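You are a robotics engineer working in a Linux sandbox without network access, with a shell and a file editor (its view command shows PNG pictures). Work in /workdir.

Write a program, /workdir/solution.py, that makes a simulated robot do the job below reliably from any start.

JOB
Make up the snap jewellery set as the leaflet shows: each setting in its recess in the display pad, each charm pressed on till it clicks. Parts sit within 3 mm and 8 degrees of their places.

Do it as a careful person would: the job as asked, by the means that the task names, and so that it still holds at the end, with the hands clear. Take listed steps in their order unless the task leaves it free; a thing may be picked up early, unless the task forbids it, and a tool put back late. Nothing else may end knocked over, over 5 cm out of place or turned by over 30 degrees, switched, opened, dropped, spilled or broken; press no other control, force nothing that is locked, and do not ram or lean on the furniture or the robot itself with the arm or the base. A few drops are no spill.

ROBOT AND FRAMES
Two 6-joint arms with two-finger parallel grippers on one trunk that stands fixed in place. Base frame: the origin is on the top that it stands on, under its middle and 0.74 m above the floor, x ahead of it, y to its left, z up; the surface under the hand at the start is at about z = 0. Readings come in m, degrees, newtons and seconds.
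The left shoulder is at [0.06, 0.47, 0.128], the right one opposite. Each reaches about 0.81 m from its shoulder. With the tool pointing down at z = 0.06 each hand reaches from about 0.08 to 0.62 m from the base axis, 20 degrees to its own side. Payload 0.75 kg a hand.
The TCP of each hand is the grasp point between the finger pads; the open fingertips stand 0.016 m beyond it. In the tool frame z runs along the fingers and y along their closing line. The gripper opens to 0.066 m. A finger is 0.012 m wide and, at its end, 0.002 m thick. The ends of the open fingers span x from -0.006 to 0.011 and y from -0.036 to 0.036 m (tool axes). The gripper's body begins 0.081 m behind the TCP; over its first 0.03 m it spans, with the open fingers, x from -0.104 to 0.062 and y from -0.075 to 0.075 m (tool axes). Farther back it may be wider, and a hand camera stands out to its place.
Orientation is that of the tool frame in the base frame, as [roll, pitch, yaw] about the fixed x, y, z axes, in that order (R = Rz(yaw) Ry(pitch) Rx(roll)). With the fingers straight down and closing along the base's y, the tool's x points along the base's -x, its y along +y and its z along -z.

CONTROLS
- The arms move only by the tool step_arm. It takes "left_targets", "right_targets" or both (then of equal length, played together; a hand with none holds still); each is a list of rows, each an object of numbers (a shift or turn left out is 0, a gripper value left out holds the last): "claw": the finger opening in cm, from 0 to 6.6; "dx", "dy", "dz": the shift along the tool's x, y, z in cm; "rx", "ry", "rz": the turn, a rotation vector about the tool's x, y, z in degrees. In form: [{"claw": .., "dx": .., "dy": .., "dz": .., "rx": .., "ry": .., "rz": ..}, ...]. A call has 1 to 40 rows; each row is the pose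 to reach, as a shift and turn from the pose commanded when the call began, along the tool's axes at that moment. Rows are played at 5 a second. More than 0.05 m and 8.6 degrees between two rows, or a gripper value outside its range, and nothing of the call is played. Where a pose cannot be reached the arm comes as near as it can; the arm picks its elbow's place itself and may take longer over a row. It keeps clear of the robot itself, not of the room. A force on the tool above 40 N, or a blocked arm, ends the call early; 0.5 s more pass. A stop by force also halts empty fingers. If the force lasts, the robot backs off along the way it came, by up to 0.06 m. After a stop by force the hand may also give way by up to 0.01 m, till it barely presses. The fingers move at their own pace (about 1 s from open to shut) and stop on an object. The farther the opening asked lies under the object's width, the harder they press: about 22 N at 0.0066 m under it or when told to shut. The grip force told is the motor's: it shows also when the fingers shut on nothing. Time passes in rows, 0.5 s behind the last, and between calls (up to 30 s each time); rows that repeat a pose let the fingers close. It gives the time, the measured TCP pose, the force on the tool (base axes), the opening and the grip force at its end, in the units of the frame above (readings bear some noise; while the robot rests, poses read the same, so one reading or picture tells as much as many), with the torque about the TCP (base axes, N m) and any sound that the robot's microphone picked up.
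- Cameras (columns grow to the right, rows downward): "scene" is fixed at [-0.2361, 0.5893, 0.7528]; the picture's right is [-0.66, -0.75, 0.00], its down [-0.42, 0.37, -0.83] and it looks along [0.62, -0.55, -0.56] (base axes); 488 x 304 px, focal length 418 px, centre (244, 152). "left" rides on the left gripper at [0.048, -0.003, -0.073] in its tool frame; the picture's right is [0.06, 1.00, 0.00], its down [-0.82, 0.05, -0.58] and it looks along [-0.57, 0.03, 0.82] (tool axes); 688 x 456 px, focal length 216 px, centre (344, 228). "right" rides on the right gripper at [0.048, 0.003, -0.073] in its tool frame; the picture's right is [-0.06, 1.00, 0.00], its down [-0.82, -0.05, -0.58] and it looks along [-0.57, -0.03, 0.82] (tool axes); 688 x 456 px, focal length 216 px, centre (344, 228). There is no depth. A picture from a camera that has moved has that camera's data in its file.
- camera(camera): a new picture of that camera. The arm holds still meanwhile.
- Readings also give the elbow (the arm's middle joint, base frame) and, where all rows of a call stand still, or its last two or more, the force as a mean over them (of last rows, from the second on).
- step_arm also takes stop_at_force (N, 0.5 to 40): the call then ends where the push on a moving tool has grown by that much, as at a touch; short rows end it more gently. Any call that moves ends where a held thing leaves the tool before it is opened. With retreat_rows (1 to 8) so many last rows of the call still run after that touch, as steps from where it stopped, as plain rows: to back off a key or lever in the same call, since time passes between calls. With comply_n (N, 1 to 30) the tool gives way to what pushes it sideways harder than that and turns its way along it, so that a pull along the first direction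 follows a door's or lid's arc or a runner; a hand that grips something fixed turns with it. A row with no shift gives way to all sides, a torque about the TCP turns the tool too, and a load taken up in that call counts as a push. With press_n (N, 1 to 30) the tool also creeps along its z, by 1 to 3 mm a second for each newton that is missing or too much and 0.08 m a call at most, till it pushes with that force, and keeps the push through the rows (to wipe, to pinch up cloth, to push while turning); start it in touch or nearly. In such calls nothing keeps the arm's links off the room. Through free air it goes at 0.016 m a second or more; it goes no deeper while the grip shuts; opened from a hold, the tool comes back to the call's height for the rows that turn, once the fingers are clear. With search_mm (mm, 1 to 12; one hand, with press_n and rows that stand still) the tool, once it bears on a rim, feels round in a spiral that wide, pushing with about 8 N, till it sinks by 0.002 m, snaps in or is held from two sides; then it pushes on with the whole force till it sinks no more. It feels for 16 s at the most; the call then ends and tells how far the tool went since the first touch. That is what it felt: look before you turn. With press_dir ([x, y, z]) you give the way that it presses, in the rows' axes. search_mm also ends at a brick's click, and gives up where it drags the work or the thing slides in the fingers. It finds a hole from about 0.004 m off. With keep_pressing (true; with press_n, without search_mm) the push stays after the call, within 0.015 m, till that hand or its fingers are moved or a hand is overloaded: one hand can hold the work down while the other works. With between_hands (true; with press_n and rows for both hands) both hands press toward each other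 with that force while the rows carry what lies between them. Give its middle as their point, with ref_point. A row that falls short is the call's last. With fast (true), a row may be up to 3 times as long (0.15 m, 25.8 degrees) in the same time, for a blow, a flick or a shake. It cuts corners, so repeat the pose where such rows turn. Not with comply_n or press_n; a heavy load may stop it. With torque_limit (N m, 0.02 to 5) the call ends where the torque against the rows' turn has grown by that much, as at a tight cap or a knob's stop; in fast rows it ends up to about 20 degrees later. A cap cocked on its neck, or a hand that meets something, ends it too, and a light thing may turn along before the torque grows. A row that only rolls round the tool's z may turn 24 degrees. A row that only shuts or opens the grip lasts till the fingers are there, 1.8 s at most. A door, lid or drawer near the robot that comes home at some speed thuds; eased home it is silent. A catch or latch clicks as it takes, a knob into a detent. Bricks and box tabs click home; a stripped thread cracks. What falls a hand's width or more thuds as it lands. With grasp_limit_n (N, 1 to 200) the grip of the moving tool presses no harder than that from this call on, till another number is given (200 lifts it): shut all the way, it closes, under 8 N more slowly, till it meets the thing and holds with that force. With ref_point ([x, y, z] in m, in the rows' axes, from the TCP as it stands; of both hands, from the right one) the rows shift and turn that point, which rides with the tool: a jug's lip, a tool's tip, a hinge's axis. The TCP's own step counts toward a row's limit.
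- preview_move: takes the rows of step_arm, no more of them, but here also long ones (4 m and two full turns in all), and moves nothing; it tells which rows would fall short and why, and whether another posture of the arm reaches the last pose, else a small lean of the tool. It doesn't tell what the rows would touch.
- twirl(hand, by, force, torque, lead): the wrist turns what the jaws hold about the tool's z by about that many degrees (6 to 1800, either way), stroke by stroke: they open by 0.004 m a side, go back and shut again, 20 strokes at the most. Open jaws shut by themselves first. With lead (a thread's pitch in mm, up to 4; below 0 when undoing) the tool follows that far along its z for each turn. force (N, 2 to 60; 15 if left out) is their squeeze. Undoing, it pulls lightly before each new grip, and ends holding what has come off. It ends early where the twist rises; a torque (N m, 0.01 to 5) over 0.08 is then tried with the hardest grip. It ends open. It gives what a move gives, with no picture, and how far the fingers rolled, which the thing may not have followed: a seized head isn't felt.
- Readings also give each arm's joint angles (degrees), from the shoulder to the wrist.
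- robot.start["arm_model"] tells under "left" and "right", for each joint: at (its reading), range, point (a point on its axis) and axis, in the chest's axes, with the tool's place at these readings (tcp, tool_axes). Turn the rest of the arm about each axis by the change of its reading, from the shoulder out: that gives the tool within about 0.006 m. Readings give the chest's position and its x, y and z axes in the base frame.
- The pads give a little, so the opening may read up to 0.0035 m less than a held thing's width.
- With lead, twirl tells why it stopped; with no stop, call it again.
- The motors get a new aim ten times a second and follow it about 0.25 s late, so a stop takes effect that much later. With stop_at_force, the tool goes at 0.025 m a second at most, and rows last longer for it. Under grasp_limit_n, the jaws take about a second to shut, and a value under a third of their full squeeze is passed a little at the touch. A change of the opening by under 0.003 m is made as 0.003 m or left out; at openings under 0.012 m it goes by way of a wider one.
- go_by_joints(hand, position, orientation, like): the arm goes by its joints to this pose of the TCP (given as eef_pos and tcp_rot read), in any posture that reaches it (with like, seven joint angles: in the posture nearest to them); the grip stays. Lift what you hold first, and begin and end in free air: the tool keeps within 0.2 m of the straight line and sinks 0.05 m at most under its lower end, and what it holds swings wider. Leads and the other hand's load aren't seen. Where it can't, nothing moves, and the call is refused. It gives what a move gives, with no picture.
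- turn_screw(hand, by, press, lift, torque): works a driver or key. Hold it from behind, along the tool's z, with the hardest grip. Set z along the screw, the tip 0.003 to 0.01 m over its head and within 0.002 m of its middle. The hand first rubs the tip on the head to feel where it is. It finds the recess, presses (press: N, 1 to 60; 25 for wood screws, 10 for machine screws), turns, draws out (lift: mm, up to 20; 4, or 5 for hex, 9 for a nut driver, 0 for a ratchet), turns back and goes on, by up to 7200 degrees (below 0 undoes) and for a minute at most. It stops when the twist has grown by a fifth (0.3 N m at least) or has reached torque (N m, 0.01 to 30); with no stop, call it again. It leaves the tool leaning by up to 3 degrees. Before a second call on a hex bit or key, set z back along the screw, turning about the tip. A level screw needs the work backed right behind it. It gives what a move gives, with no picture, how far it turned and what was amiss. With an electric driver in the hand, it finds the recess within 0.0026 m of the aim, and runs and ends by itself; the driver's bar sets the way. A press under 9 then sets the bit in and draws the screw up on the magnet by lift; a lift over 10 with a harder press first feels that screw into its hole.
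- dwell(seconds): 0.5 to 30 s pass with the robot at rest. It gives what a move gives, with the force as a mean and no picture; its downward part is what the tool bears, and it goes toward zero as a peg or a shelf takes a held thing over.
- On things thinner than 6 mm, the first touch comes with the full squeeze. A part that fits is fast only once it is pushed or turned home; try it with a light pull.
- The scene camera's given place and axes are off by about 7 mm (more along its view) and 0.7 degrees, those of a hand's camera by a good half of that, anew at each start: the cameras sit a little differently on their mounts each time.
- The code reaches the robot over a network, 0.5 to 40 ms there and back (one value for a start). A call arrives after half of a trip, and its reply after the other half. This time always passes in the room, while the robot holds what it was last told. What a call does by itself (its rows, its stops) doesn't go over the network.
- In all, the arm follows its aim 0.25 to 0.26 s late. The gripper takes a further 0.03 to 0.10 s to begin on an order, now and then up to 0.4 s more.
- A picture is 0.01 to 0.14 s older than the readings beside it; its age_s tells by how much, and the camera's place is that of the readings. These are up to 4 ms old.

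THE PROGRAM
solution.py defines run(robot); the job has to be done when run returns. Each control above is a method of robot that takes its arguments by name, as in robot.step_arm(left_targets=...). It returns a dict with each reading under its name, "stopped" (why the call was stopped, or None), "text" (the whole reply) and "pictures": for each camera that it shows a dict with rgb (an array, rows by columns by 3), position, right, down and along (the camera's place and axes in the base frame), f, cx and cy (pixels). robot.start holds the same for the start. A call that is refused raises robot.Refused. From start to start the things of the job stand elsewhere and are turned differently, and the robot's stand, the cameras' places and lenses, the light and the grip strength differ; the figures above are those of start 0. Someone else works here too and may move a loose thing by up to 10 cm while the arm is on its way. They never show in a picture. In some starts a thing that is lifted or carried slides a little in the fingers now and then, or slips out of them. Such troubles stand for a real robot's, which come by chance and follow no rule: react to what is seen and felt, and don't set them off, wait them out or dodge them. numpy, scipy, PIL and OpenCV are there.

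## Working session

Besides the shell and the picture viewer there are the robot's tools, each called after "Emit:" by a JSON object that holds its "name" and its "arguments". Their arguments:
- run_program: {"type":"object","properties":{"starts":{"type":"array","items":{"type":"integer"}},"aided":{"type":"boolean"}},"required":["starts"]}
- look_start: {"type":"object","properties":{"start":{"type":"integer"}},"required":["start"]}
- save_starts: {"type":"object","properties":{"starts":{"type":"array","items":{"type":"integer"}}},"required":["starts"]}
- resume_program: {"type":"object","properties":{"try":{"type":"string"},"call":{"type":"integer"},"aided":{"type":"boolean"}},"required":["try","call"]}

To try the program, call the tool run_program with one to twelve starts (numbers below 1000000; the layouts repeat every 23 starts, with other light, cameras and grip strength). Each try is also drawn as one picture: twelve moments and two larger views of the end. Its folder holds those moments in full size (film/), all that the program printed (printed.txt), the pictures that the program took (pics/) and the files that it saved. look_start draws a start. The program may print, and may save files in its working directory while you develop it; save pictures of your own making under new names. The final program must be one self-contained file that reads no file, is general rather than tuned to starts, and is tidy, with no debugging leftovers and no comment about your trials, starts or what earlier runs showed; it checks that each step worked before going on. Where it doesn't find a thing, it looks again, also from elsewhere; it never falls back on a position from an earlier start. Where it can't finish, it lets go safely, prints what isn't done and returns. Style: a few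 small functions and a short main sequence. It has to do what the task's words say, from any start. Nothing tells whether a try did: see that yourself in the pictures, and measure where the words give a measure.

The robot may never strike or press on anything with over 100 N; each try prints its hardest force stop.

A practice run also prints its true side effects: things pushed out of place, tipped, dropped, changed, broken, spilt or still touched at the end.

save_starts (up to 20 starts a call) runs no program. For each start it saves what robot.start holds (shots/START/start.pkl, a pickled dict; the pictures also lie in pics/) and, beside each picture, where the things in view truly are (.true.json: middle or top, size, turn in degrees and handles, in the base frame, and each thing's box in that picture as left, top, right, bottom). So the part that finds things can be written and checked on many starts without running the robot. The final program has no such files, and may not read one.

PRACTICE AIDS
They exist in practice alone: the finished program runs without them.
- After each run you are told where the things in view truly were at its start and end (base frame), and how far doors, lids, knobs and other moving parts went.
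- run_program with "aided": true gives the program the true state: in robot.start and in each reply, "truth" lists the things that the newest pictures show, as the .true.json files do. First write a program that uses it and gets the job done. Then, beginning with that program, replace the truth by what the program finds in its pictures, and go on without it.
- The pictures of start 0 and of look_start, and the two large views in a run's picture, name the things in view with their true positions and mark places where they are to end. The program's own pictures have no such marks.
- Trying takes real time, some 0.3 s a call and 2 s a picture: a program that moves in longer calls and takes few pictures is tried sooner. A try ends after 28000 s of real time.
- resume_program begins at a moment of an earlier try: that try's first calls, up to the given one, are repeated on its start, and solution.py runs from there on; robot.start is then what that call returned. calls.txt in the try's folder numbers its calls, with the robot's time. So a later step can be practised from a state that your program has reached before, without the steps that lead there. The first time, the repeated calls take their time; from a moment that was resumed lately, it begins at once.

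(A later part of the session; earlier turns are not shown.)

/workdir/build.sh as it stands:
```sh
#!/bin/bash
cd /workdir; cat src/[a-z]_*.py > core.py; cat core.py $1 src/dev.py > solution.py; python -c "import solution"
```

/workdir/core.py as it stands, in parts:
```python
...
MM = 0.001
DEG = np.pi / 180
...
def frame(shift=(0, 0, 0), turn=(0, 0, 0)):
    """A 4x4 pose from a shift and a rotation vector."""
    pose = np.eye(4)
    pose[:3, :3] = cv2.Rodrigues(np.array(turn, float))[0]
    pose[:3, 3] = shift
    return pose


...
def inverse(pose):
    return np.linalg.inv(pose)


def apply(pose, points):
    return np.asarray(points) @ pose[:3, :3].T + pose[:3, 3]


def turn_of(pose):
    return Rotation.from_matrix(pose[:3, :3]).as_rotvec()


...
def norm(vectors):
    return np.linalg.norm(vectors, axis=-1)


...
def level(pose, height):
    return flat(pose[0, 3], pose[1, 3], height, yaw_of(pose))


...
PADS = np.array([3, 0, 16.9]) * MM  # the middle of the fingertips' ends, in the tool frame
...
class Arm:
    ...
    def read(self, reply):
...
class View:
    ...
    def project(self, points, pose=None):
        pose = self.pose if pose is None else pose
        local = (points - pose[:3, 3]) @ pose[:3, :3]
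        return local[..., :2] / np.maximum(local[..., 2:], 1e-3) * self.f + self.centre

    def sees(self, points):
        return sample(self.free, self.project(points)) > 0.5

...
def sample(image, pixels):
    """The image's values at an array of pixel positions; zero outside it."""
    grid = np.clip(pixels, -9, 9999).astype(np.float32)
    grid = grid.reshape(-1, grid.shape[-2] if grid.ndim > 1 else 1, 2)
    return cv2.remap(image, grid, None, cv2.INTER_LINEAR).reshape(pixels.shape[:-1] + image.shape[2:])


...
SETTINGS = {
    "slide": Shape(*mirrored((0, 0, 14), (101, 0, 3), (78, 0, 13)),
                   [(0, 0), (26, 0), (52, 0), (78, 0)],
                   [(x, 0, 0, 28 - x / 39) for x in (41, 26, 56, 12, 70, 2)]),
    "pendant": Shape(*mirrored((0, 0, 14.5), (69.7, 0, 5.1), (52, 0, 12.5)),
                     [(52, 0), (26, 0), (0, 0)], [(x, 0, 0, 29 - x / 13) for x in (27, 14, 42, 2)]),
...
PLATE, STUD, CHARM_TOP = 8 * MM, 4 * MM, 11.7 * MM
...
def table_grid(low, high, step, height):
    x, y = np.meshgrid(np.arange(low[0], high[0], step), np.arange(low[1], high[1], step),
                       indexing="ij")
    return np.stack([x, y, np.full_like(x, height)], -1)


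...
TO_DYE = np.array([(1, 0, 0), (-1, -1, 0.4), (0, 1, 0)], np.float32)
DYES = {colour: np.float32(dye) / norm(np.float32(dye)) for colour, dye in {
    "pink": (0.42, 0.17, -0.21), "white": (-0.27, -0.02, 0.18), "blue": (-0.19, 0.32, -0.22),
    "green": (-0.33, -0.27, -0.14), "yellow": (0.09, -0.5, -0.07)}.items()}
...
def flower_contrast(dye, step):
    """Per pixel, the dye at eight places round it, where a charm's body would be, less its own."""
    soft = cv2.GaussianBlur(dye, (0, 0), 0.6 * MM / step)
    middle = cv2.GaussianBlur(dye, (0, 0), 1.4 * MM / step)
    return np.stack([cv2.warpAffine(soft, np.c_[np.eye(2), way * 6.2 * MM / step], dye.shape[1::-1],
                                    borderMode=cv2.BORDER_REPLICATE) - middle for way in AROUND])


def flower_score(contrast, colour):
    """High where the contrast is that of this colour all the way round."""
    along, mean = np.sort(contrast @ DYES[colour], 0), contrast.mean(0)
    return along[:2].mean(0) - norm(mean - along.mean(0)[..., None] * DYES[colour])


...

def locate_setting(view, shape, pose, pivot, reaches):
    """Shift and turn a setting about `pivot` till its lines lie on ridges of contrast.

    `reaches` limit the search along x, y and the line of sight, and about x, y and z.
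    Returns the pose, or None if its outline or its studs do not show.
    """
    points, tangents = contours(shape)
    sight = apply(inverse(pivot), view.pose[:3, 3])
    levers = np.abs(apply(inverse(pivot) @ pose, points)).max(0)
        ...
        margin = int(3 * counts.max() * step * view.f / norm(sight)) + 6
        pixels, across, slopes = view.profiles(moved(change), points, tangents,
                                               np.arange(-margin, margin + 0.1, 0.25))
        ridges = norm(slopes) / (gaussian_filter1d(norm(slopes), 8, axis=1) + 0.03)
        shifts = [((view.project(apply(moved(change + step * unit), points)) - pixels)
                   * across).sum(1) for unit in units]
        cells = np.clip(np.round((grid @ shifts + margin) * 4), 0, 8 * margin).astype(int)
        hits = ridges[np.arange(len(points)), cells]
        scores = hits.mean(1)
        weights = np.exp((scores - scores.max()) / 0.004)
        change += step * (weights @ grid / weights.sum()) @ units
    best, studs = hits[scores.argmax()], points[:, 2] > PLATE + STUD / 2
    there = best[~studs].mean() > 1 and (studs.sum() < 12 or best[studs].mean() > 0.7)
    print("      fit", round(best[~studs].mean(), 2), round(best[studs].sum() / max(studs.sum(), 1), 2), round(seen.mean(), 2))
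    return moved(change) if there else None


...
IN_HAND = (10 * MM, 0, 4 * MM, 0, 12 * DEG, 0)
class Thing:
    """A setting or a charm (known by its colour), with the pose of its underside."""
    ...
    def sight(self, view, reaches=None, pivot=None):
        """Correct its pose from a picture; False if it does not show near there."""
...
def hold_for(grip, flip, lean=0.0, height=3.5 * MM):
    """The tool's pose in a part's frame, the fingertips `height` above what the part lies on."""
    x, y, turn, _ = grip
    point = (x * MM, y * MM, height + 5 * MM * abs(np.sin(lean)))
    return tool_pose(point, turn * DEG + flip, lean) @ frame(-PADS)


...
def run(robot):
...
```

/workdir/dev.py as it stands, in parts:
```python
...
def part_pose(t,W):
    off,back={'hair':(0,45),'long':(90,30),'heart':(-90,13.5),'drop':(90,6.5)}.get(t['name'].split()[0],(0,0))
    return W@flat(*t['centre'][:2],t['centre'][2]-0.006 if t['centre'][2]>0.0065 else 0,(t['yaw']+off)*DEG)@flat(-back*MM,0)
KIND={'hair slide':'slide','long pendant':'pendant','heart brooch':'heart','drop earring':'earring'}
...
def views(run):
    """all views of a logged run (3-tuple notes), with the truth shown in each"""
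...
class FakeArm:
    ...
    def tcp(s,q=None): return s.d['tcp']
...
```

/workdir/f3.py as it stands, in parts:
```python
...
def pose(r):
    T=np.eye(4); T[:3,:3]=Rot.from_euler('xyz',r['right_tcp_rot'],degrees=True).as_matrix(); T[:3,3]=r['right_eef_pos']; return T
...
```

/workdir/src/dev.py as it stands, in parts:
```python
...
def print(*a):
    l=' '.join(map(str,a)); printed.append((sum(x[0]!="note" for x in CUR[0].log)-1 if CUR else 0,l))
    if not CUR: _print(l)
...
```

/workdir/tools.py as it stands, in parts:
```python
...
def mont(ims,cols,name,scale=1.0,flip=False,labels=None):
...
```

```bash
cd /workdir; cat dev.py tools.py stat.sh; ls runs/015_start0; cat runs/015_start0/detail.txt | cut -c1-110 | head -330
```

```text
from tools import *
from core import *
import core,time
class Fake: pass
def replay(run,side='right'):
    """calibrated views of a logged survey run"""
    L=load(run); r=Fake(); r.start=L[0][2]; A=Arm(r,side)
    A.errors,pad=[l[2] for l in L if l[1]=='calib'][0]
    V=[];truth={}
    for i,(n,k,x) in enumerate(L):
        if n!='note':
            for t in x.get('truth',[]): truth[(t['name'],tuple(t['centre']))]=t
        if n=='camera':
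            A.q,A.width=L[i+1][2]; v=View(A,x['pictures'][side]); v.tag=L[i+1][1]; V.append(v)
    W=pad@inverse(flat(*true_pad(truth.values(),pad),FELT,0))
    return A,pad,V,list(truth.values()),W
def mosaic(V,grid):
    s=0;ws=1e-9
    for v in V:
        d=grid-v.pose[:3,3]; w=v.sees(grid)*(-d[...,2]/norm(d))**6/norm(d)**2
        s=s+w[...,None]*sample(v.rgb,v.project(grid)); ws=ws+w
    return (s/ws[...,None]).astype(np.uint8)

def true_pad(T,pad):
    off={'display pad':(0,0),'moulding base plate':(0,.562),'mould box leaflet':(.264,.562),'jewellery leaflet':(.264,0)}
    for k,o in off.items():
        for t in T:
            if t['name']==k:
                if abs(t['yaw']+90)>0.5: print('YAW',t)
                return np.array(t['centre'][:2])-o
    g=np.round((pad[:2,3]-(.375,-.188))/.05)*.05+(.375,-.188); print('guessed pad',g); return g
def part_pose(t,W):
    off,back={'hair':(0,45),'long':(90,30),'heart':(-90,13.5),'drop':(90,6.5)}.get(t['name'].split()[0],(0,0))
    return W@flat(*t['centre'][:2],t['centre'][2]-0.006 if t['centre'][2]>0.0065 else 0,(t['yaw']+off)*DEG)@flat(-back*MM,0)
KIND={'hair slide':'slide','long pendant':'pendant','heart brooch':'heart','drop earring':'earring'}
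def patch(v,P,lo,hi,step,z,im=None):
    return sample(v.rgb if im is None else im,v.project(apply(P,table_grid(lo,hi,step,z))))
def replay005(run):
    import json
    L=load(run); r=Fake(); r.start=L[0][2]; A=Arm(r,'right'); V=[]; model=pad_model(LEAFLET); S=[]; pad=flat(.375,-.188,FELT)
    for i,l in enumerate(L[1:]):
        A.read(l[2]); p=l[3]['pictures']['right']; A.q=A.unchain(camera_pose(p)@inverse(A.mount),A.q); v=View(A,p); v.tag='x'; V.append(v)
        if i==0 or 7<=i<28:
            P,n,sh=find_pad(v,model,pad) if i==0 else refine([v],model,pad,[0.03]*3+[0.1]*3,(14,9,6,4,2))
            if sh>.7: S.append((v,v.edges(model,P,2))); fit_errors(A,S,pad)
    for v in V: v.place()
    return A,pad,V[7:],json.load(open(f'shots/{run[9:]}/pics/000_scene.true.json'))['things'],np.eye(4)
def views(run):
    """all views of a logged run (3-tuple notes), with the truth shown in each"""
    L=load(run); r=Fake(); r.start=L[0][2]; V=[]; call=0
    for i,(n,k,x) in enumerate(L):
        if n not in('note','start'): call+=1
        if n=='camera':
            A=Arm(r,k['camera']); A.q,A.width,A.errors=L[i+1][2]; v=View(A,x['pictures'][k['camera']]); v.tag=L[i+1][1]; v.truth=x.get('truth',[]); v.call=call; V.append(v)
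    pad=[l[2] for l in L if l[1]=='calib'][0][1]
    T=[t for v in V for t in v.truth]
    W=pad@inverse(flat(*true_pad(T,pad),FELT,0)) if T else None
    return V,pad,W
def overlay(v,P,kind,size=60,scale=5,gamma=0.7,found=True):
    c=v.project(apply(P,SETTINGS.get(kind,CHARM).points).mean(0)).round().astype(int)
    im=cv2.getRectSubPix(v.rgb,(2*size+1,2*size+1),tuple(map(float,c)))
    im=cv2.resize((255*(im/255)**gamma).astype(np.uint8),None,fx=scale,fy=scale,interpolation=cv2.INTER_CUBIC)
    def dot(p,col):
        for q in p: cv2.circle(im,tuple(((q-c+size+0.5)*scale-0.5).round().astype(int)),1,col,-1)
    if kind in SETTINGS:
        m=setting_model(kind); pts=m(apply(inverse(P),v.pose[:3,3]))[0]; dot(v.project(apply(P,pts)),(255,0,0))
        if found: dot(v.edges(m,P,3)[1],(0,255,0))
    else:
        dot(v.project(apply(P,CHARM.points*0.5+(0,0,CHARM_TOP))),(255,0,0)); dot(v.project(apply(P,CHARM.points+(0,0,0.005))),(0,255,0))
    return im
class FakeArm:
    def __init__(s,d): s.d=d; s.q=d['q']; s.width=d['width']; s.side=d['side']; s.load=None
    def tcp(s,q=None): return s.d['tcp']
    def eye(s): return inverse(s.d['tcp'])@s.d['pose']
def mkview(d):
    v=View(FakeArm(d),dict(rgb=cv2.imdecode(d['rgb'],1),f=d['f'],cx=d['centre'][0]+.5,cy=d['centre'][1]+.5)); v.d=d; v.name=f"{d['run'][1:3]}s{d['run'][9:]}c{d['call']}"; return v
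def cases(kinds=SETTINGS):
    """(view, kind, true pose, state)"""
    for d in pickle.load(open('data.pkl','rb')):
        v=None
        for t in d['truth']:
            k=KIND.get(t['name'])
            if k in kinds:
                P=part_pose(t,d['W']); z=t['centre'][2]
                if z<0.0065: P[2,3]=0
                if 0.02<z<0.0225 : P[2,3]=0.015
                l=apply(inverse(d['tcp']),apply(P,SETTINGS[k].points.mean(0)))
                if abs(l[1])<0.015 and abs(l[0])<0.045 and l[2]<0.11:
                    v=v or mkview(d); yield v,k,P,t,('grip' if l[2]<0.03 and z<0.03 else 'air' if l[2]<0.04 else 'pad' if z>0.015 else 'bench')
def aims(run,side='right'):
    """per step_arm call: (index, q before, list of aims, q after, reply)"""
    LL=load(run); L=[l for l in LL if l[0]!='note']; r0=Fake(); r0.start=L[0][2]; A=Arm(r0,side); A.errors=[l[2] for l in LL if l[1]=='calib'][0][0]; aim=A.aim; out=[]
    for i,(n,k,r) in enumerate(L):
        if n=='go_by_joints' and k['hand']==side: aim=np.radians(k['like'])[JOINTS]; A.read(r)
        if n=='step_arm' and side+'_targets' in k:
            P=A.chain(aim)[0]; As=[]; a=aim
            for w in k[side+'_targets']:
                a=A.unchain(P@frame(np.array([w['dx'],w['dy'],w['dz']])/100,np.radians([w['rx'],w['ry'],w['rz']])),a); As.append(a)
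            q0=A.q; A.read(r); out.append((i,q0,np.array([aim]+As),A.q,r)); aim=a
    return A,out
def overlay(v,P,kind,size=60,scale=3,gamma=0.7):
    sh=SETTINGS.get(kind,CHARM); c=v.project(apply(P,sh.points).mean(0)).round().astype(int)
    im=cv2.getRectSubPix(v.rgb,(2*size+1,2*size+1),tuple(map(float,c)))
    im=cv2.resize((255*(im/255)**gamma).astype(np.uint8),None,fx=scale,fy=scale,interpolation=cv2.INTER_CUBIC)
    pts=contours(sh)[0] if kind in SETTINGS else np.vstack([CHARM.points*0.5+(0,0,CHARM_TOP),CHARM.points+(0,0,0.005)])
    for q in v.project(apply(P,pts)): cv2.circle(im,tuple(((q-c+size+0.5)*scale-0.5).round().astype(int)),1,(255,0,0),-1)
    return im
def piv(k,P): return P@frame(SETTINGS[k].points.mean(0)+(0,0,PLATE))
import pickle,cv2,numpy as np
np.set_printoptions(precision=4,suppress=True,linewidth=200)
def mont(ims,cols,name,scale=1.0,flip=False,labels=None):
    ims=[np.ascontiguousarray(i[::-1,::-1]) if flip else i.copy() for i in ims]
    ims=[cv2.cvtColor(i,cv2.COLOR_GRAY2RGB) if i.ndim==2 else i for i in ims]
    if scale!=1: ims=[cv2.resize(i,None,fx=scale,fy=scale,interpolation=cv2.INTER_AREA if scale<1 else cv2.INTER_CUBIC) for i in ims]
    h=max(i.shape[0] for i in ims); w=max(i.shape[1] for i in ims)
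    ims=[cv2.copyMakeBorder(i,0,h-i.shape[0],0,w-i.shape[1],cv2.BORDER_CONSTANT) for i in ims]
    if labels is not None:
        for i,l in zip(ims,labels): cv2.putText(i,str(l),(3,14),0,0.45,(255,0,0),1,cv2.LINE_AA)
    while len(ims)%cols: ims.append(np.zeros_like(ims[0]))
    m=np.vstack([np.hstack(ims[i:i+cols]) for i in range(0,len(ims),cols)])
    cv2.imwrite(f'/workdir/v/{name}.png',m[...,::-1])
def load(run): return pickle.load(open(f'/workdir/runs/{run}/log.pkl','rb'))
#!/bin/bash
# seat statistics
for d in runs/$1_*; do echo "== $d"; awk '/slide (right|left)|pendant (right|left)|heart (right|left)|earring (right|left)/{if(l)print l; l=$1" "$2" "$3" "$4" "$5} /pink (right|left)/{exit} / above| down| wiggled| seated| held| grip|!!!/{$1=""; l=l" |"$0} END{print l}' $d/detail.txt | sed 's/  */ /g;s/\[ /[/g'; done
calls.txt
detail.txt
film
film.png
log.pkl
pics
printed.txt
solution.py
[21] calib right 9 0.17
[43]       fit 1.82 1.65 0.79
[43]    found slide [0.48  0.065 0.   ] 0.94
[43]       fit 1.44 1.4 1.0
[43]    found pendant [0.349 0.056 0.   ] 0.88
[43]       fit 1.84 1.04 1.0
[43]    found heart [ 0.32  -0.026  0.   ] 0.83
[43]       fit 1.69 1.06 1.0
[43]    found earring [0.232 0.058 0.   ] 0.87
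[43]       fit 1.61 1.16 1.0
[43]    found earring [0.297 0.054 0.   ] 0.83
[43]    found pink [ 0.207 -0.264  0.   ] 0.46
[43]    found pink [ 0.564 -0.449  0.   ] 0.4
[43]    found pink [ 0.249 -0.054  0.   ] 0.33
[43]    found white [ 0.097 -0.338  0.   ] 0.54
[43]    found white [ 0.196 -0.541  0.   ] 0.46
[43]    found white [ 0.356 -0.547  0.   ] 0.37
[43]    found blue [ 0.413 -0.381  0.   ] 0.37
[43]    found blue [ 0.224 -0.433  0.   ] 0.37
[43]    found green [ 0.496 -0.377  0.   ] 0.38
[43]    found green [ 0.185 -0.17   0.   ] 0.31
[43]    found yellow [ 0.252 -0.388  0.   ] 0.57
[43]    found yellow [ 0.312 -0.492  0.   ] 0.39
[43] slide right False 22 [0.48  0.065 0.   ]
[45]       fit 1.75 1.4 1.0
[47]    at [2.  0.1 0.5] 1.9
[48]    at [2.1 0.2 0.5] 0.9
[49]    at [1.9 0.  0.5] 2.7
[52]       fit 1.69 1.12 0.87
[52]    grip -1.4 [-1.8  0.  -0.4]
[55]       fit 1.51 1.19 0.87
[55]    held [ 0.2  0.  -0.1] [-0.  -0.2 -0. ]
[60] slide right True 0 [0.231 0.005 0.   ]
[62]       fit 1.47 1.62 1.0
[64]    at [-1.4 -0.8 -0.7] 1.2
[67]       fit 1.37 1.22 0.84
[67]    grip -1.3 [ 2.2 -0.1  0.4]
[70]       fit 1.47 1.67 0.82
[70]    held [-0.8 -0.   0.7] [-0.   0.1 -0. ]
[70]    pad 185 0.79 [0.1 0.4]
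[79]    above [ 0.8 -0.6  0. ] roll -52
[80]    down [ 0.8 -0.5  0.1] 2.0
[81]    wiggled [ 0.4 -0.9 -0.3] 5.0
[86]    pad 189 0.86 [0.  0.2]
[86]       fit 1.38 1.55 1.0
[86]    seated 0.6 [-0.2 -0.4 -0.1] 0.0 [-0.3  0.1  0.3]
[86] pendant left False 0 [0.349 0.056 0.   ]
[102] calib left 7 0.19
[104]       fit 1.23 1.24 1.0
[106]    at [ 0.5 -0.7 -2. ] 0.3
[107]    at [-0.4 -0.8 -1.5] 0.9
[108]    at [-0.9 -0.8 -1.1] 1.4
[111]       fit 1.27 1.29 0.86
[111]    grip -0.9 [ 1.3 -0.   1.2]
[114]       fit 1.41 1.19 0.86
[114]    held [-0.2  0.   0.7] [0.  0.7 0. ]
[119] pendant right True 0 [0.192 0.023 0.   ]
[122]       fit 1.42 1.34 1.0
[124]    at [2.  0.7 1.6] 0.3
[125]    at [2.  0.5 1.4] 0.8
[126]    at [2.2 1.2 1.4] 0.1
[129]       fit 1.43 1.33 0.85
[129]    grip -0.9 [-0.8  0.1 -1.2]
[132]       fit 1.81 1.48 0.86
[132]    held [ 0.  -0.   0.4] [-0.   0.8 -0. ]
[132]    pad 132 0.79 [-0.5 -0.6]
[134]    above [-0.2 -0.   0. ] roll -131
[135]    down [-0.2 -0.3  1.7] 6.2
[136]    wiggled [ 1.7 -0.   0.4] 2.6
[141]    pad 279 0.91 [ 0.6 -0.3]
[141]       fit 1.48 1.44 1.0
[141]    seated 0.4 [ 0.3 -0.  -0.1] 0.3 [-1.4 -0.1 -0.3]
[141] heart right True 0 [ 0.32  -0.026  0.   ]
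[143]       fit 1.62 1.31 1.0
[147]    at [0.5 0.4 0.8] 1.9
[150]       fit 1.39 1.41 0.87
[150]    grip -1.3 [ 0.4  0.4 -0.8]
[153]       fit 1.85 1.54 0.87
[153]    held [ 0.   0.  -0.1] [-0.   0.4  0. ]
[153]    pad 110 0.71 [-0.9  0.8]
[156]    above [-0.1 -0.1  0. ] roll -99
[157]    down [ 0.1 -0.4  1.1] 3.9
[158]    wiggled [ 0.7 -0.4  0.6] 4.2
[163]    pad 101 0.89 [ 0.5 -0. ]
[163]       fit 1.48 1.43 1.0
[163]    seated 0.9 [-0.8  0.2  0.8] 1.1 [ 0.2  0.5 -0.3]
[163] earring right True 7 [0.297 0.054 0.   ]
[165]       fit 1.46 1.59 1.0
[168]    at [ 2.6 -0.2  3.2] 0.1
[169]    at [ 2.5 -0.3  3.3] 1.0
[170]    at [ 1.9 -0.4  3.6] 3.4
[173]       fit 1.5 1.62 0.78
[173]    grip -1.2 [-2.  -0.  -3.4]
[176]       fit 1.96 1.25 0.77
[176]    held [ 0.6  0.  -0.6] [ 0.   1.6 -0. ]
[176]    pad 115 0.81 [-0.7 -0.5]
[179]    above [ 0.3  0.1 -0. ] roll -129
[180]    down [0.8 0.2 3.8] 9.1
[181]    wiggled [1.2 0.7 3.9] 7.2
[182]    wiggled [1.3 1.2 3.9] 6.5
[183]    wiggled [2.  1.9 3.7] 7.1
[188]    pad 130 0.88 [ 1.1 -0.4]
[188]       fit 1.49 1.47 1.0
[188]    seated 2.4 [-0.8  1.5  2.3] 4.1 [ 6.9  1.9 -2.3]
[188] !!! earring: it rests on the rim of its recess
[194]       fit 1.55 1.1 1.0
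[194]    found earring [ 0.327 -0.131  0.018] 0.93
[194]    found pink [ 0.249 -0.054  0.   ] 0.36
[194] earring right True 0 [ 0.327 -0.131  0.018]
[196]       fit 1.6 1.46 1.0
[198]    at [-0.1 -0.2  0.6] 1.0
[201]       fit 1.7 1.5 0.81
[201]    grip -1.2 [-0.3 -0.1 -0.4]
[204]       fit 1.53 1.39 0.81
[204]    held [-0.1 -0.   0.1] [ 0.  -0.2 -0. ]
[204]    pad 202 0.86 [-0.2 -0.4]
[208]    above [-0.3 -0.1  0. ] roll 55
[209]    down [-0.2 -0.3  1. ] 4.0
[210]    wiggled [-0.1  0.2  0.8] 4.6
[211]    wiggled [0.  0.  0.5] 4.5
[216]    pad 142 0.97 [0.  0.2]
[216]       fit 1.5 1.61 1.0
[216]    seated 0.6 [0.5 0.  0.3] 0.5 [-0.6 -0.2 -0.5]
[216] earring right True 0 [0.232 0.058 0.   ]
[218]       fit 1.46 1.39 1.0
[221]    at [-0.3  1.1 -0.3] 0.6
[224]       fit 1.38 1.46 0.79
[224]    grip -1.2 [ 0.5 -0.2  0.3]
[227]       fit 1.86 1.19 0.78
[227]    held [ 0.1 -0.   0.5] [ 0.   1.8 -0. ]
[227]    pad 95 0.91 [-0.   0.6]
[229]    above [-0.3  0.2  0. ] roll -158
[230]    down [0.4 0.4 1.8] 9.3
[231]    wiggled [ 1.4 -0.   0.1] 6.2
[236]    pad 194 0.95 [ 0.5 -0.1]
[236]       fit 1.39 1.69 1.0
[236]    seated 1.1 [-0.9 -0.2  0.7] 1.1 [-1.1  0.9  0.8]
[236] pink right True 0 [ 0.207 -0.264  0.   ]
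[242]    at [ 0.6 -0.4 -0.4] 0.2
[245]    grip -1.2 [-0.   0.1  0.3]
[248]    held [-0.4 -0.3  0. ] [-0.  0. -0.]
[248]    pad 82 0.94 [-0.3  0.5]
[248]       fit 1.23 1.57 0.68
[248]    set [0.5 0.1]
[252]    above [ 0.   0.2 -0. ] roll -4
[253]        [0.3 0.4 1.4] 5.4 False
[254]        [0.4 0.4 1.1] 9.2 False
[255]        [0.4 0.3 1. ] 10.7 False
[256]        [0.5 0.3 0.1] 15.6 True
[256]      = [0.5 0.3 0.1] 15.6 True
[259] white right True 14 [ 0.097 -0.338  0.   ]
[264]    at [-0.9  0.   0. ] 0.1
[267]    grip -1.2 [ 2.2 -0.  -0. ]
[270]    held [-0.  0. -0.] [-0. -0. -0.]
[270]    pad 86 0.85 [-0.1  0.2]
[270]       fit 1.38 1.5 0.56
[270]    set [-0.3 -0.6]
[272]    above [-0.5  0.   0. ] roll -43
[273]        [ 0.  -0.3  1.7] 5.3 False
[274]        [ 0.3 -0.3  1.5] 9.8 False
[275]        [ 0.4 -0.5  1.4] 11.6 False
[276]        [ 0.5 -0.6  0.3] 15.2 True
[276]      = [ 0.5 -0.6  0.3] 15.2 True
[279] blue right True 0 [ 0.413 -0.381  0.   ]
[283]    at [ 0.6 -0.9  0.6] 0.1
[286]    grip -1.2 [-0.4 -0.2 -0.3]
[289]    held [0.6 0.1 0. ] [ 0.  0. -0.]
[289]    pad 81 0.76 [0.2 0.1]
[289]       fit 1.48 1.5 0.56
[289]    set [-0.3  0.3]
[293]    above [ 0.2 -0.   0. ] roll -51
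[294]        [ 0.5 -0.3  1.3] 6.3 False
[295]        [ 0.8 -0.1  1.2] 9.2 False
[296]        [ 0.8 -0.3  1. ] 12.4 False
[297]        [ 1.  -0.3  0.1] 16.6 True
[297]      = [ 1.  -0.3  0.1] 16.6 True
[300] pink right True 0 [ 0.249 -0.054  0.   ]
[304]    at [ 0.6 -0.9  1.3] 0.1
[305]    at [-0.  -1.   1.2] 0.3
[306]    at [-0.6 -1.2  0.7] 0.4
[309]    grip -1.2 [ 1.1 -0.2 -0.7]
[312]    held [ 0.2  0.2 -0. ] [-0. -0.  0.]
[312]    pad 103 0.84 [ 0. -0.]
[312]       fit 1.44 1.55 0.51
[312]    set [ 0.  -0.4]
[315]    above [-0.1  0.3 -0. ] roll -55
[316]        [-0.5 -0.3  1.2] 4.8 False
[317]        [-0.4 -0.3  1. ] 9.4 False
[318]        [-0.7 -0.4  0.8] 13.2 False
[319]        [-0.4 -0.7 -0.1] 15.5 True
[319]      = [-0.4 -0.7 -0.1] 15.5 True
[322] pink right True 0 [ 0.564 -0.449  0.   ]
[326]    at [-0.6 -1.4  0.4] 0.7
[329]    grip -1.2 [ 1.2 -0.2 -0.3]
[332]    held [-0.1 -0.   0. ] [ 0. -0. -0.]
[332]    pad 103 0.78 [-0.1 -0.7]
[332]       fit 1.42 1.58 0.72
[332]    set [-0.2 -0.6]
[338]    above [-0.2  0.3 -0. ] roll 1
[339]        [-0.2  0.2  2.1] 5.9 False
[340]        [-0.2  0.2  1.9] 11.1 False
[341]        [-0.1  0.2  1.8] 14.6 False
[342]        [ 0.2 -0.   1.2] 18.2 True
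[342]      = [ 0.2 -0.   1.2] 18.2 True
[345] white right True 0 [ 0.356 -0.547  0.   ]
[350]    at [-0.5 -0.3 -0.3] 0.2
[353]    grip -1.2 [ 0.7 -0.2  0.1]
[356]    held [ 0.1 -0.1  0. ] [ 0. -0.  0.]
[356]    pad 100 0.85 [-0.5 -0.1]
[356]       fit 1.36 1.47 0.7
[356]    set [-0.3  0.2]
[361]    above [-0.1 -0.3 -0. ] roll 33
[362]    down [-0.2 -0.3  2.6] 6.3
[363]        [ 0.2 -0.2  2.5] 10.0 False
[364]        [ 0.2 -0.1  2.4] 12.7 False
[365]        [ 0.  -0.7  1.1] 14.9 True
[365]      = [ 0.  -0.7  1.1] 14.9 True
[368] green right True 0 [ 0.185 -0.17   0.   ]
[377]    at [-0.1 -0.7  1.2] 0.6
[378]    at [-0.8 -0.6  1.4] 0.3
[379]    at [-0.6 -0.6  1.4] 1.4
[382]    grip -1.2 [ 1.4 -0.3 -1.4]
[385]    held [-0.  0. -0.] [ 0.  0. -0.]
[385] !!! green: it slipped in the fingers
[388]    held [-0.3  0.1  0. ] [ 0. -0.  0.]
[399]    found green [ 0.256 -0.171  0.   ] 0.41
[399] green right True 0 [ 0.256 -0.171  0.   ]
[403]    at [-0.7 -0.5 -0.8] 0.9
[406] !!! green: it does not show between the fingers
[415]    found green [ 0.255 -0.172  0.   ] 0.41
[415] green right True 0 [ 0.255 -0.172  0.   ]
[419]    at [-0.1 -0.1  0.7] 0.6
[422] !!! green: it does not show between the fingers
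[431]    found green [ 0.255 -0.171  0.   ] 0.43
[431] green right True 0 [ 0.255 -0.171  0.   ]
[436]    at [-0.3 -1.1  1. ] 1.2
[437]    at [ 0.1 -1.3  1. ] 1.0
[438]    at [-0.2 -1.3  1.1] 0.0
[441] !!! green: it does not show between the fingers
[450]    found green [ 0.255 -0.172  0.   ] 0.4
[450] green right True 0 [ 0.255 -0.172  0.   ]
[454]    at [ 0.2 -0.   0.2] 0.3
[457] !!! green: it does not show between the fingers
[466]    found green [ 0.256 -0.173  0.   ] 0.42
[466] green right True 0 [ 0.256 -0.173  0.   ]
[470]    at [-0.8 -0.9  0.3] 1.1
[473] !!! green: it does not show between the fingers
[473] !!! END the green part could not be fitted
```

```bash
cd /workdir; cat > t32.py <<'E'
from dev import *
V,pad,W=views('015_start0')
ims=[];lab=[]
for v in V:
    if v.call in (245,248,309,312,353,356,382,385,388,406,422,441):
        P=v.tcp@frame(PADS)
        c=v.project(P[:3,3]).round()
        im=cv2.getRectSubPix(v.rgb,(121,121),tuple(map(float,c)))
        ims.append(cv2.resize(im.astype(np.uint8),None,fx=2,fy=2,interpolation=cv2.INTER_CUBIC)); lab.append(f'{v.call} {v.tag}')
mont(ims,4,'a',labels=lab)
E
python t32.py; grep -n "" runs/015_start3/detail.txt | grep -v "fit\|  at\|pad \|   \[" | cut -d: -f2- | tail -42 | cut -c1-100
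```

```text
[303]      = [0.2 0.3 0.1] 17.0 True
[306] white right True 0 [ 0.557 -0.453  0.   ]
[314]    grip -1.1 [-0.6  0.  -1.1]
[317]    held [0.1 0.  0. ] [-0.  0. -0.]
[317]    set [-0.2  0.4]
[321]    above [ 0.1 -0.4 -0. ] roll 25
[324]      = [-0.1 -0.   0.5] 12.8 True
[327] green right True 0 [ 0.173 -0.247  0.   ]
[334]    grip -1.4 [2.  0.3 0.6]
[337]    held [-0.8 -0.4  0. ] [-0.  0. -0.]
[337]    set [ 0.1 -0.1]
[338]    above [ 0.3 -0.1  0. ] roll 42
[342]      = [0.8 0.2 0.1] 17.6 True
[345] blue right True 0 [ 0.208 -0.182  0.   ]
[355]    grip -1.4 [-0.   0.5  0.8]
[358]    held [-0.4 -0.3 -0. ] [-0.  0. -0.]
[358]    set [ 0.5 -0.3]
[360]    above [-0.4 -0.3 -0. ] roll -4
[365]      = [ 0.  -0.1  0.2] 16.0 True
[368] green right True 0 [ 0.228 -0.385  0.   ]
[375]    grip -1.1 [-0.5 -0.1 -0.5]
[378]    held [0.5 0.4 0. ] [-0.  0.  0.]
[378]    set [-0.   0.9]
[380]    above [-0.5  0.1  0. ] roll -36
[385]      = [-0.4  0.2 -0.3] 16.4 True
[388] white left False 7 [0.513 0.096 0.   ]
[391] !!! white: it is no longer there
[398]    found white [ 0.537 -0.011  0.   ] 0.3
[398] white right False 38 [ 0.537 -0.011  0.   ]
[400] !!! white: it is no longer there
[406]    found white [0.532 0.067 0.   ] 0.35
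[406] white left False 14 [0.532 0.067 0.   ]
[409] !!! white: it is no longer there
[416]    found white [0.533 0.055 0.   ] 0.33
[416] white left False 22 [0.533 0.055 0.   ]
[419] !!! white: it is no longer there
[426]    found white [0.552 0.061 0.   ] 0.46
[426] white left False 22 [0.552 0.061 0.   ]
[429] !!! white: it is no longer there
[436]    found white [0.53  0.046 0.   ] 0.34
[436] white left False 22 [0.53  0.046 0.   ]
[439] !!! white: it is no longer there
```

View /workdir/v/a.png

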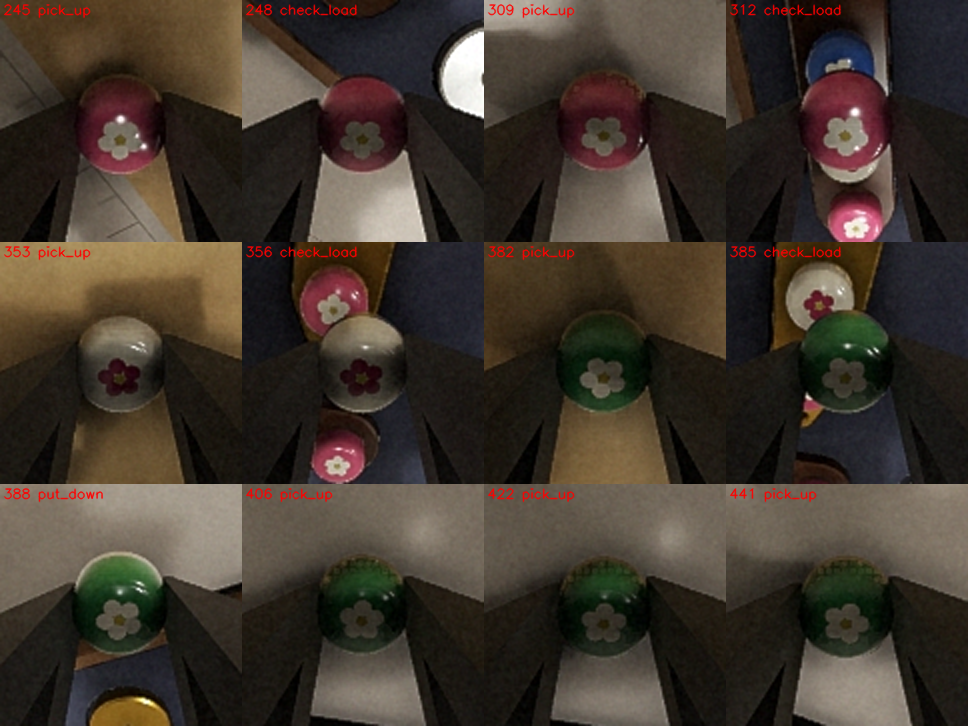

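```bash
cd /workdir; cat > t33.py <<'E'
from dev import *
import sys
def sc(view,colour,pose,reach,off=20):
    step, half = 0.4 * MM, np.full(2, reach + 8 * MM)
    local = table_grid(-half, half, step, 0)
    grid = apply(pose, local + (0, 0, CHARM_TOP))
    tone=cv2.GaussianBlur(np.log(view.rgb + off), (0, 0), 0.6)
    dye = sample(tone, view.project(grid)) @ TO_DYE
    c=flower_contrast(dye, step)
    score = flower_score(c, colour) * (norm(local) < reach) * view.sees(grid)
    i=np.unravel_index(score.argmax(),score.shape)
    return score.max(), c[:,i[0],i[1]].mean(0), local[i]
import collections
R=collections.defaultdict(list)
for s in range(6):
  V,pad,W=views(f'015_start{s}')
  for v in V:
    if v.width<0.02 and v.width>0.01:
        P=v.tcp@inverse(hold_for((0,0,0,18),0))
        t=[t for t in v.truth if 'charm' in t['name'] and norm(apply(W,t['centre'])[:2]-P[:2,3])<0.015 and abs(t['centre'][2]-P[2,3])<0.02]
        if not t: continue
        col=[c for c in DYES if c in t[0]['name']]
        if not col: print(t[0]['name']); continue
        col=col[0]
        a=sc(v,col,P,7*MM); b=sc(v,col,P,7*MM,6)
        R[col].append((a[0],b[0],*a[1],*b[1]))
for c,r in R.items():
    r=np.array(r); print(c,len(r),DYES[c]); print(np.percentile(r,[0,10,50,100],axis=0).round(2))
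V,pad,W=views('015_start3')
ims=[];lab=[]
for v in V:
    if v.call in (391,396,398,400,404,406): ims.append(v.rgb.astype(np.uint8)); lab.append(f'{v.call} {v.tag}')
mont(ims,3,'a',0.6,labels=lab)
E
python t33.py; grep "found" runs/015_start3/detail.txt | head -24; grep -n "white" runs/015_start3/printed.txt | head
```

```text
guessed pad [ 0.275 -0.138]
pink 18 [ 0.841   0.3404 -0.4205]
[[ 0.18  0.25  0.35  0.17 -0.35  0.53  0.24 -0.45]
 [ 0.24  0.29  0.4   0.24 -0.32  0.57  0.32 -0.42]
 [ 0.32  0.4   0.45  0.3  -0.23  0.63  0.41 -0.31]
 [ 0.61  0.7   0.64  0.4  -0.16  0.79  0.49 -0.24]]
white 14 [-0.8305 -0.0615  0.5536]
[[ 0.31  0.42 -0.6  -0.15  0.24 -0.82 -0.23  0.29]
 [ 0.33  0.49 -0.57 -0.14  0.26 -0.81 -0.23  0.37]
 [ 0.36  0.55 -0.45 -0.11  0.28 -0.69 -0.19  0.4 ]
 [ 0.48  0.67 -0.4  -0.07  0.35 -0.61 -0.09  0.47]]
blue 10 [-0.4395  0.7402 -0.5089]
[[ 0.25  0.33 -0.34  0.42 -0.35 -0.46  0.54 -0.43]
 [ 0.26  0.35 -0.31  0.44 -0.34 -0.45  0.6  -0.42]
 [ 0.42  0.52 -0.27  0.5  -0.28 -0.38  0.68 -0.36]
 [ 0.62  0.72 -0.19  0.6  -0.18 -0.31  0.74 -0.26]]
green 16 [-0.7353 -0.6016 -0.312 ]
[[ 0.    0.   -0.45 -0.25 -0.21 -0.56 -0.33 -0.28]
 [ 0.01  0.01 -0.39 -0.18 -0.18 -0.54 -0.31 -0.24]
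 [ 0.06  0.11 -0.28 -0.09 -0.12 -0.43 -0.18 -0.17]
 [ 0.31  0.38 -0.    0.01 -0.04 -0.    0.   -0.04]]
yellow 2 [ 0.1755 -0.975  -0.1365]
[[ 0.18  0.32  0.14 -0.71 -0.14  0.17 -1.05 -0.17]
 [ 0.22  0.37  0.14 -0.68 -0.14  0.18 -1.02 -0.16]
 [ 0.37  0.56  0.16 -0.57 -0.11  0.19 -0.89 -0.13]
 [ 0.56  0.8   0.18 -0.42 -0.07  0.21 -0.74 -0.08]]
[43]    found slide [ 0.262 -0.04   0.   ] 0.9
[43]    found pendant [0.369 0.057 0.   ] 0.88
[43]    found heart [ 0.372 -0.008  0.   ] 0.81
[43]    found earring [0.306 0.058 0.   ] 0.86
[43]    found earring [0.216 0.062 0.   ] 0.83
[43]    found pink [ 0.231 -0.256  0.   ] 0.49
[43]    found pink [ 0.385 -0.511  0.   ] 0.42
[43]    found pink [ 0.466 -0.357  0.   ] 0.36
[43]    found white [ 0.313 -0.471  0.   ] 0.45
[43]    found white [ 0.557 -0.453  0.   ] 0.45
[43]    found white [ 0.529 -0.046  0.   ] 0.38
[43]    found blue [ 0.353 -0.358  0.   ] 0.45
[43]    found blue [ 0.208 -0.182  0.   ] 0.41
[43]    found green [ 0.173 -0.247  0.   ] 0.41
[43]    found green [ 0.228 -0.385  0.   ] 0.37
[43]    found yellow [ 0.166 -0.361  0.   ] 0.42
[43]    found yellow [ 0.245 -0.323  0.   ] 0.36
[107]    found pendant [ 0.159 -0.009  0.   ] 0.91
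[107]    found heart [ 0.373 -0.007  0.   ] 0.77
[107]    found earring [0.306 0.058 0.   ] 0.9
[107]    found earring [0.215 0.061 0.   ] 0.8
[226]    found white [0.513 0.096 0.   ] 0.21
[398]    found white [ 0.537 -0.011  0.   ] 0.3
[406]    found white [0.532 0.067 0.   ] 0.35
2:220 !!! white: it is no longer there
3:391 !!! white: it is no longer there
4:400 !!! white: it is no longer there
5:409 !!! white: it is no longer there
6:419 !!! white: it is no longer there
7:429 !!! white: it is no longer there
8:439 !!! white: it is no longer there
9:439 !!! END the white part could not be fitted
```

View /workdir/v/a.png

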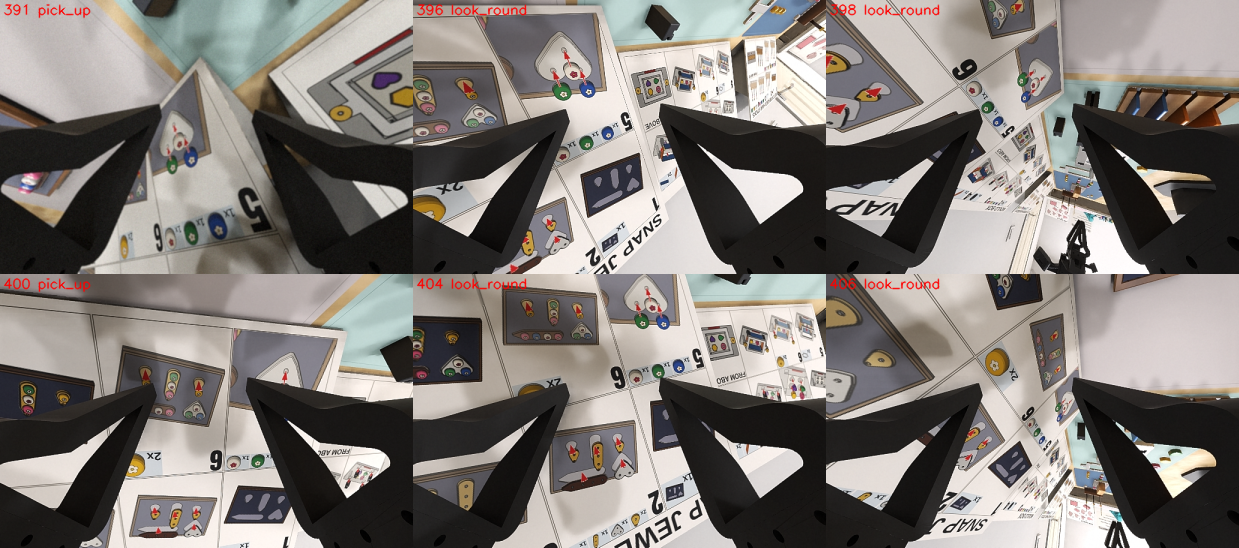

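```bash
cd /workdir; python - <<'E'
import re
p='src/f_find.py'; s=open(p).read()
s=s.replace('''        scores = hits.mean(1)
''','''        tipped = (np.abs(change + step * grid @ units) / np.diag(units))[:, 2:5].sum(1)
        scores = hits.mean(1) - TIP_COST * tipped
''').replace('''def locate_setting(''','''TIP_COST = 0.03 / MM


def locate_setting(''')
open(p,'w').write(s)
E
./build.sh ""; cat > t34.py <<'E'
from dev import *
import core,sys,io,contextlib
core.print=lambda *a:None
from multiprocessing import Pool
def one(run):
  out=[]
  V,pad,W=views(run); held=None
  for v in V:
    ts=[t for t in v.truth if t['name'] in KIND]
    if v.width>0.02 and v.width<0.06 and v.tag in('pick_up','check_load','put_down'):
        tip=apply(v.tcp,PADS)
        ts=[t for t in ts if norm(apply(W,t['centre'])-tip)<0.04]
        if not ts: continue
        t=min(ts,key=lambda t:norm(apply(W,t['centre'])-tip)); k=KIND[t['name']]; P=part_pose(t,W)
        if v.tag=='pick_up':
            held=None
            if P[2,3]>0.002: continue
            th=Thing(k,level(P,0)); 
            if th.sight(v): held=inverse(v.tcp)@th.pose
        elif held is not None:
            row=f'{run[4:]} {v.call} {k:8} true dz {(P[2,3]-apply(v.tcp@held,SETTINGS[k].points.mean(0))[2])/MM:5.1f}'
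            vals=[]
            for cost in (0,0.03,0.06,0.1):
                core.TIP_COST=cost/MM
                for dz,dp in((0,0),(3,0),(0,6)):
                    th=Thing(k,v.tcp@frame(PADS)@frame((0,0,-dz*MM),(0,dp*DEG,0))@frame(-PADS)@held); ok=th.sight(v,IN_HAND,v.tcp@frame(PADS))
                    c=frame(-PADS)@inverse(v.tcp)@th.pose@inverse(held)@frame(PADS)
                    vals.append((c[0,3]/MM,c[2,3]/MM,turn_of(c)[1]/DEG))
            out.append((row,k,np.array(vals)))
  return out
if __name__=='__main__':
    R=sum(Pool(6).map(one,[f'015_start{s}' for s in range(6)]),[])
    for row,k,v in R:
        if np.abs(v[0,1])>1.2 or np.abs(v[0,0])>1.2: print(row,v[0].round(1),v[3].round(1),v[6].round(1))
    for k in SETTINGS:
        a=np.array([v for _,kk,v in R if kk==k]); print(k,len(a))
        for i,c in enumerate((0,0.03,0.06,0.1)): print('  ',c,[np.sqrt((a[:,3*i+j]**2).mean(0)).round(1).tolist() for j in range(3)])
E
nproc; time python t34.py
```

```text
Shell command timed out.
Tool interaction exceeded 880.0 seconds.
```

```bash

```

```text
(no output)
```

```bash
cd /workdir; pkill -f t34.py; nproc; free -g | head -2; ls -la runs/015_start0/log.pkl; sed -i 's/R=sum(Pool(6).map(one,\(.*\)),\[\])/R=sum(map(one,\1),[])/' t34.py; time OMP_NUM_THREADS=1 timeout 500 python t34.py
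```

```text
2
               total        used        free      shared  buff/cache   available
Mem:               3           0           3           0           0           3
-rw-r--r-- 1 agent agent 106114110 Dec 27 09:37 runs/015_start0/log.pkl
guessed pad [ 0.275 -0.138]
start1 159 earring  true dz   0.5 [ 1.3 -1.7  4.2] [ 1.1 -1.5  3.7] [ 0.5 -0.3  1.3]
start5 56 slide    true dz  -0.6 [-0.3  1.5 -0.1] [-0.2  1.3 -0. ] [-0.1  1.1  0. ]
slide 8
   0 [[0.4, 0.7, 0.3], [0.4, 0.7, 0.3], [0.4, 0.7, 0.3]]
   0.03 [[0.3, 0.6, 0.3], [0.4, 0.6, 0.2], [0.3, 0.6, 0.3]]
   0.06 [[0.3, 0.6, 0.2], [0.4, 0.6, 0.3], [0.3, 0.5, 0.3]]
   0.1 [[0.3, 0.5, 0.2], [0.4, 0.6, 0.2], [0.3, 0.4, 2.2]]
pendant 7
   0 [[0.1, 0.6, 0.6], [0.3, 0.7, 0.9], [0.1, 0.6, 0.5]]
   0.03 [[0.1, 0.6, 0.5], [0.3, 0.7, 0.9], [0.1, 0.6, 0.6]]
   0.06 [[0.1, 0.6, 0.5], [0.3, 0.7, 0.9], [0.1, 0.6, 0.7]]
   0.1 [[0.1, 0.5, 0.4], [0.3, 0.7, 0.8], [0.2, 0.5, 2.5]]
heart 5
   0 [[0.2, 0.4, 0.8], [0.3, 0.5, 1.2], [0.2, 0.5, 0.8]]
   0.03 [[0.2, 0.4, 0.6], [0.3, 0.5, 1.1], [0.2, 0.4, 0.8]]
   0.06 [[0.1, 0.3, 0.5], [0.3, 0.6, 1.1], [0.2, 0.5, 0.8]]
   0.1 [[0.1, 0.2, 0.5], [0.3, 0.7, 0.9], [0.2, 0.4, 0.7]]
earring 10
   0 [[0.6, 0.9, 1.8], [0.8, 1.3, 2.1], [0.6, 1.0, 1.7]]
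   0.03 [[0.4, 0.6, 1.5], [0.8, 1.3, 1.9], [0.5, 0.8, 1.8]]
   0.06 [[0.2, 0.4, 0.7], [0.9, 1.6, 2.0], [0.5, 0.7, 1.8]]
   0.1 [[0.2, 0.3, 0.6], [1.0, 1.8, 2.1], [0.4, 0.6, 1.8]]
real	0m49.415s
user	0m45.721s
sys	0m5.556s
```

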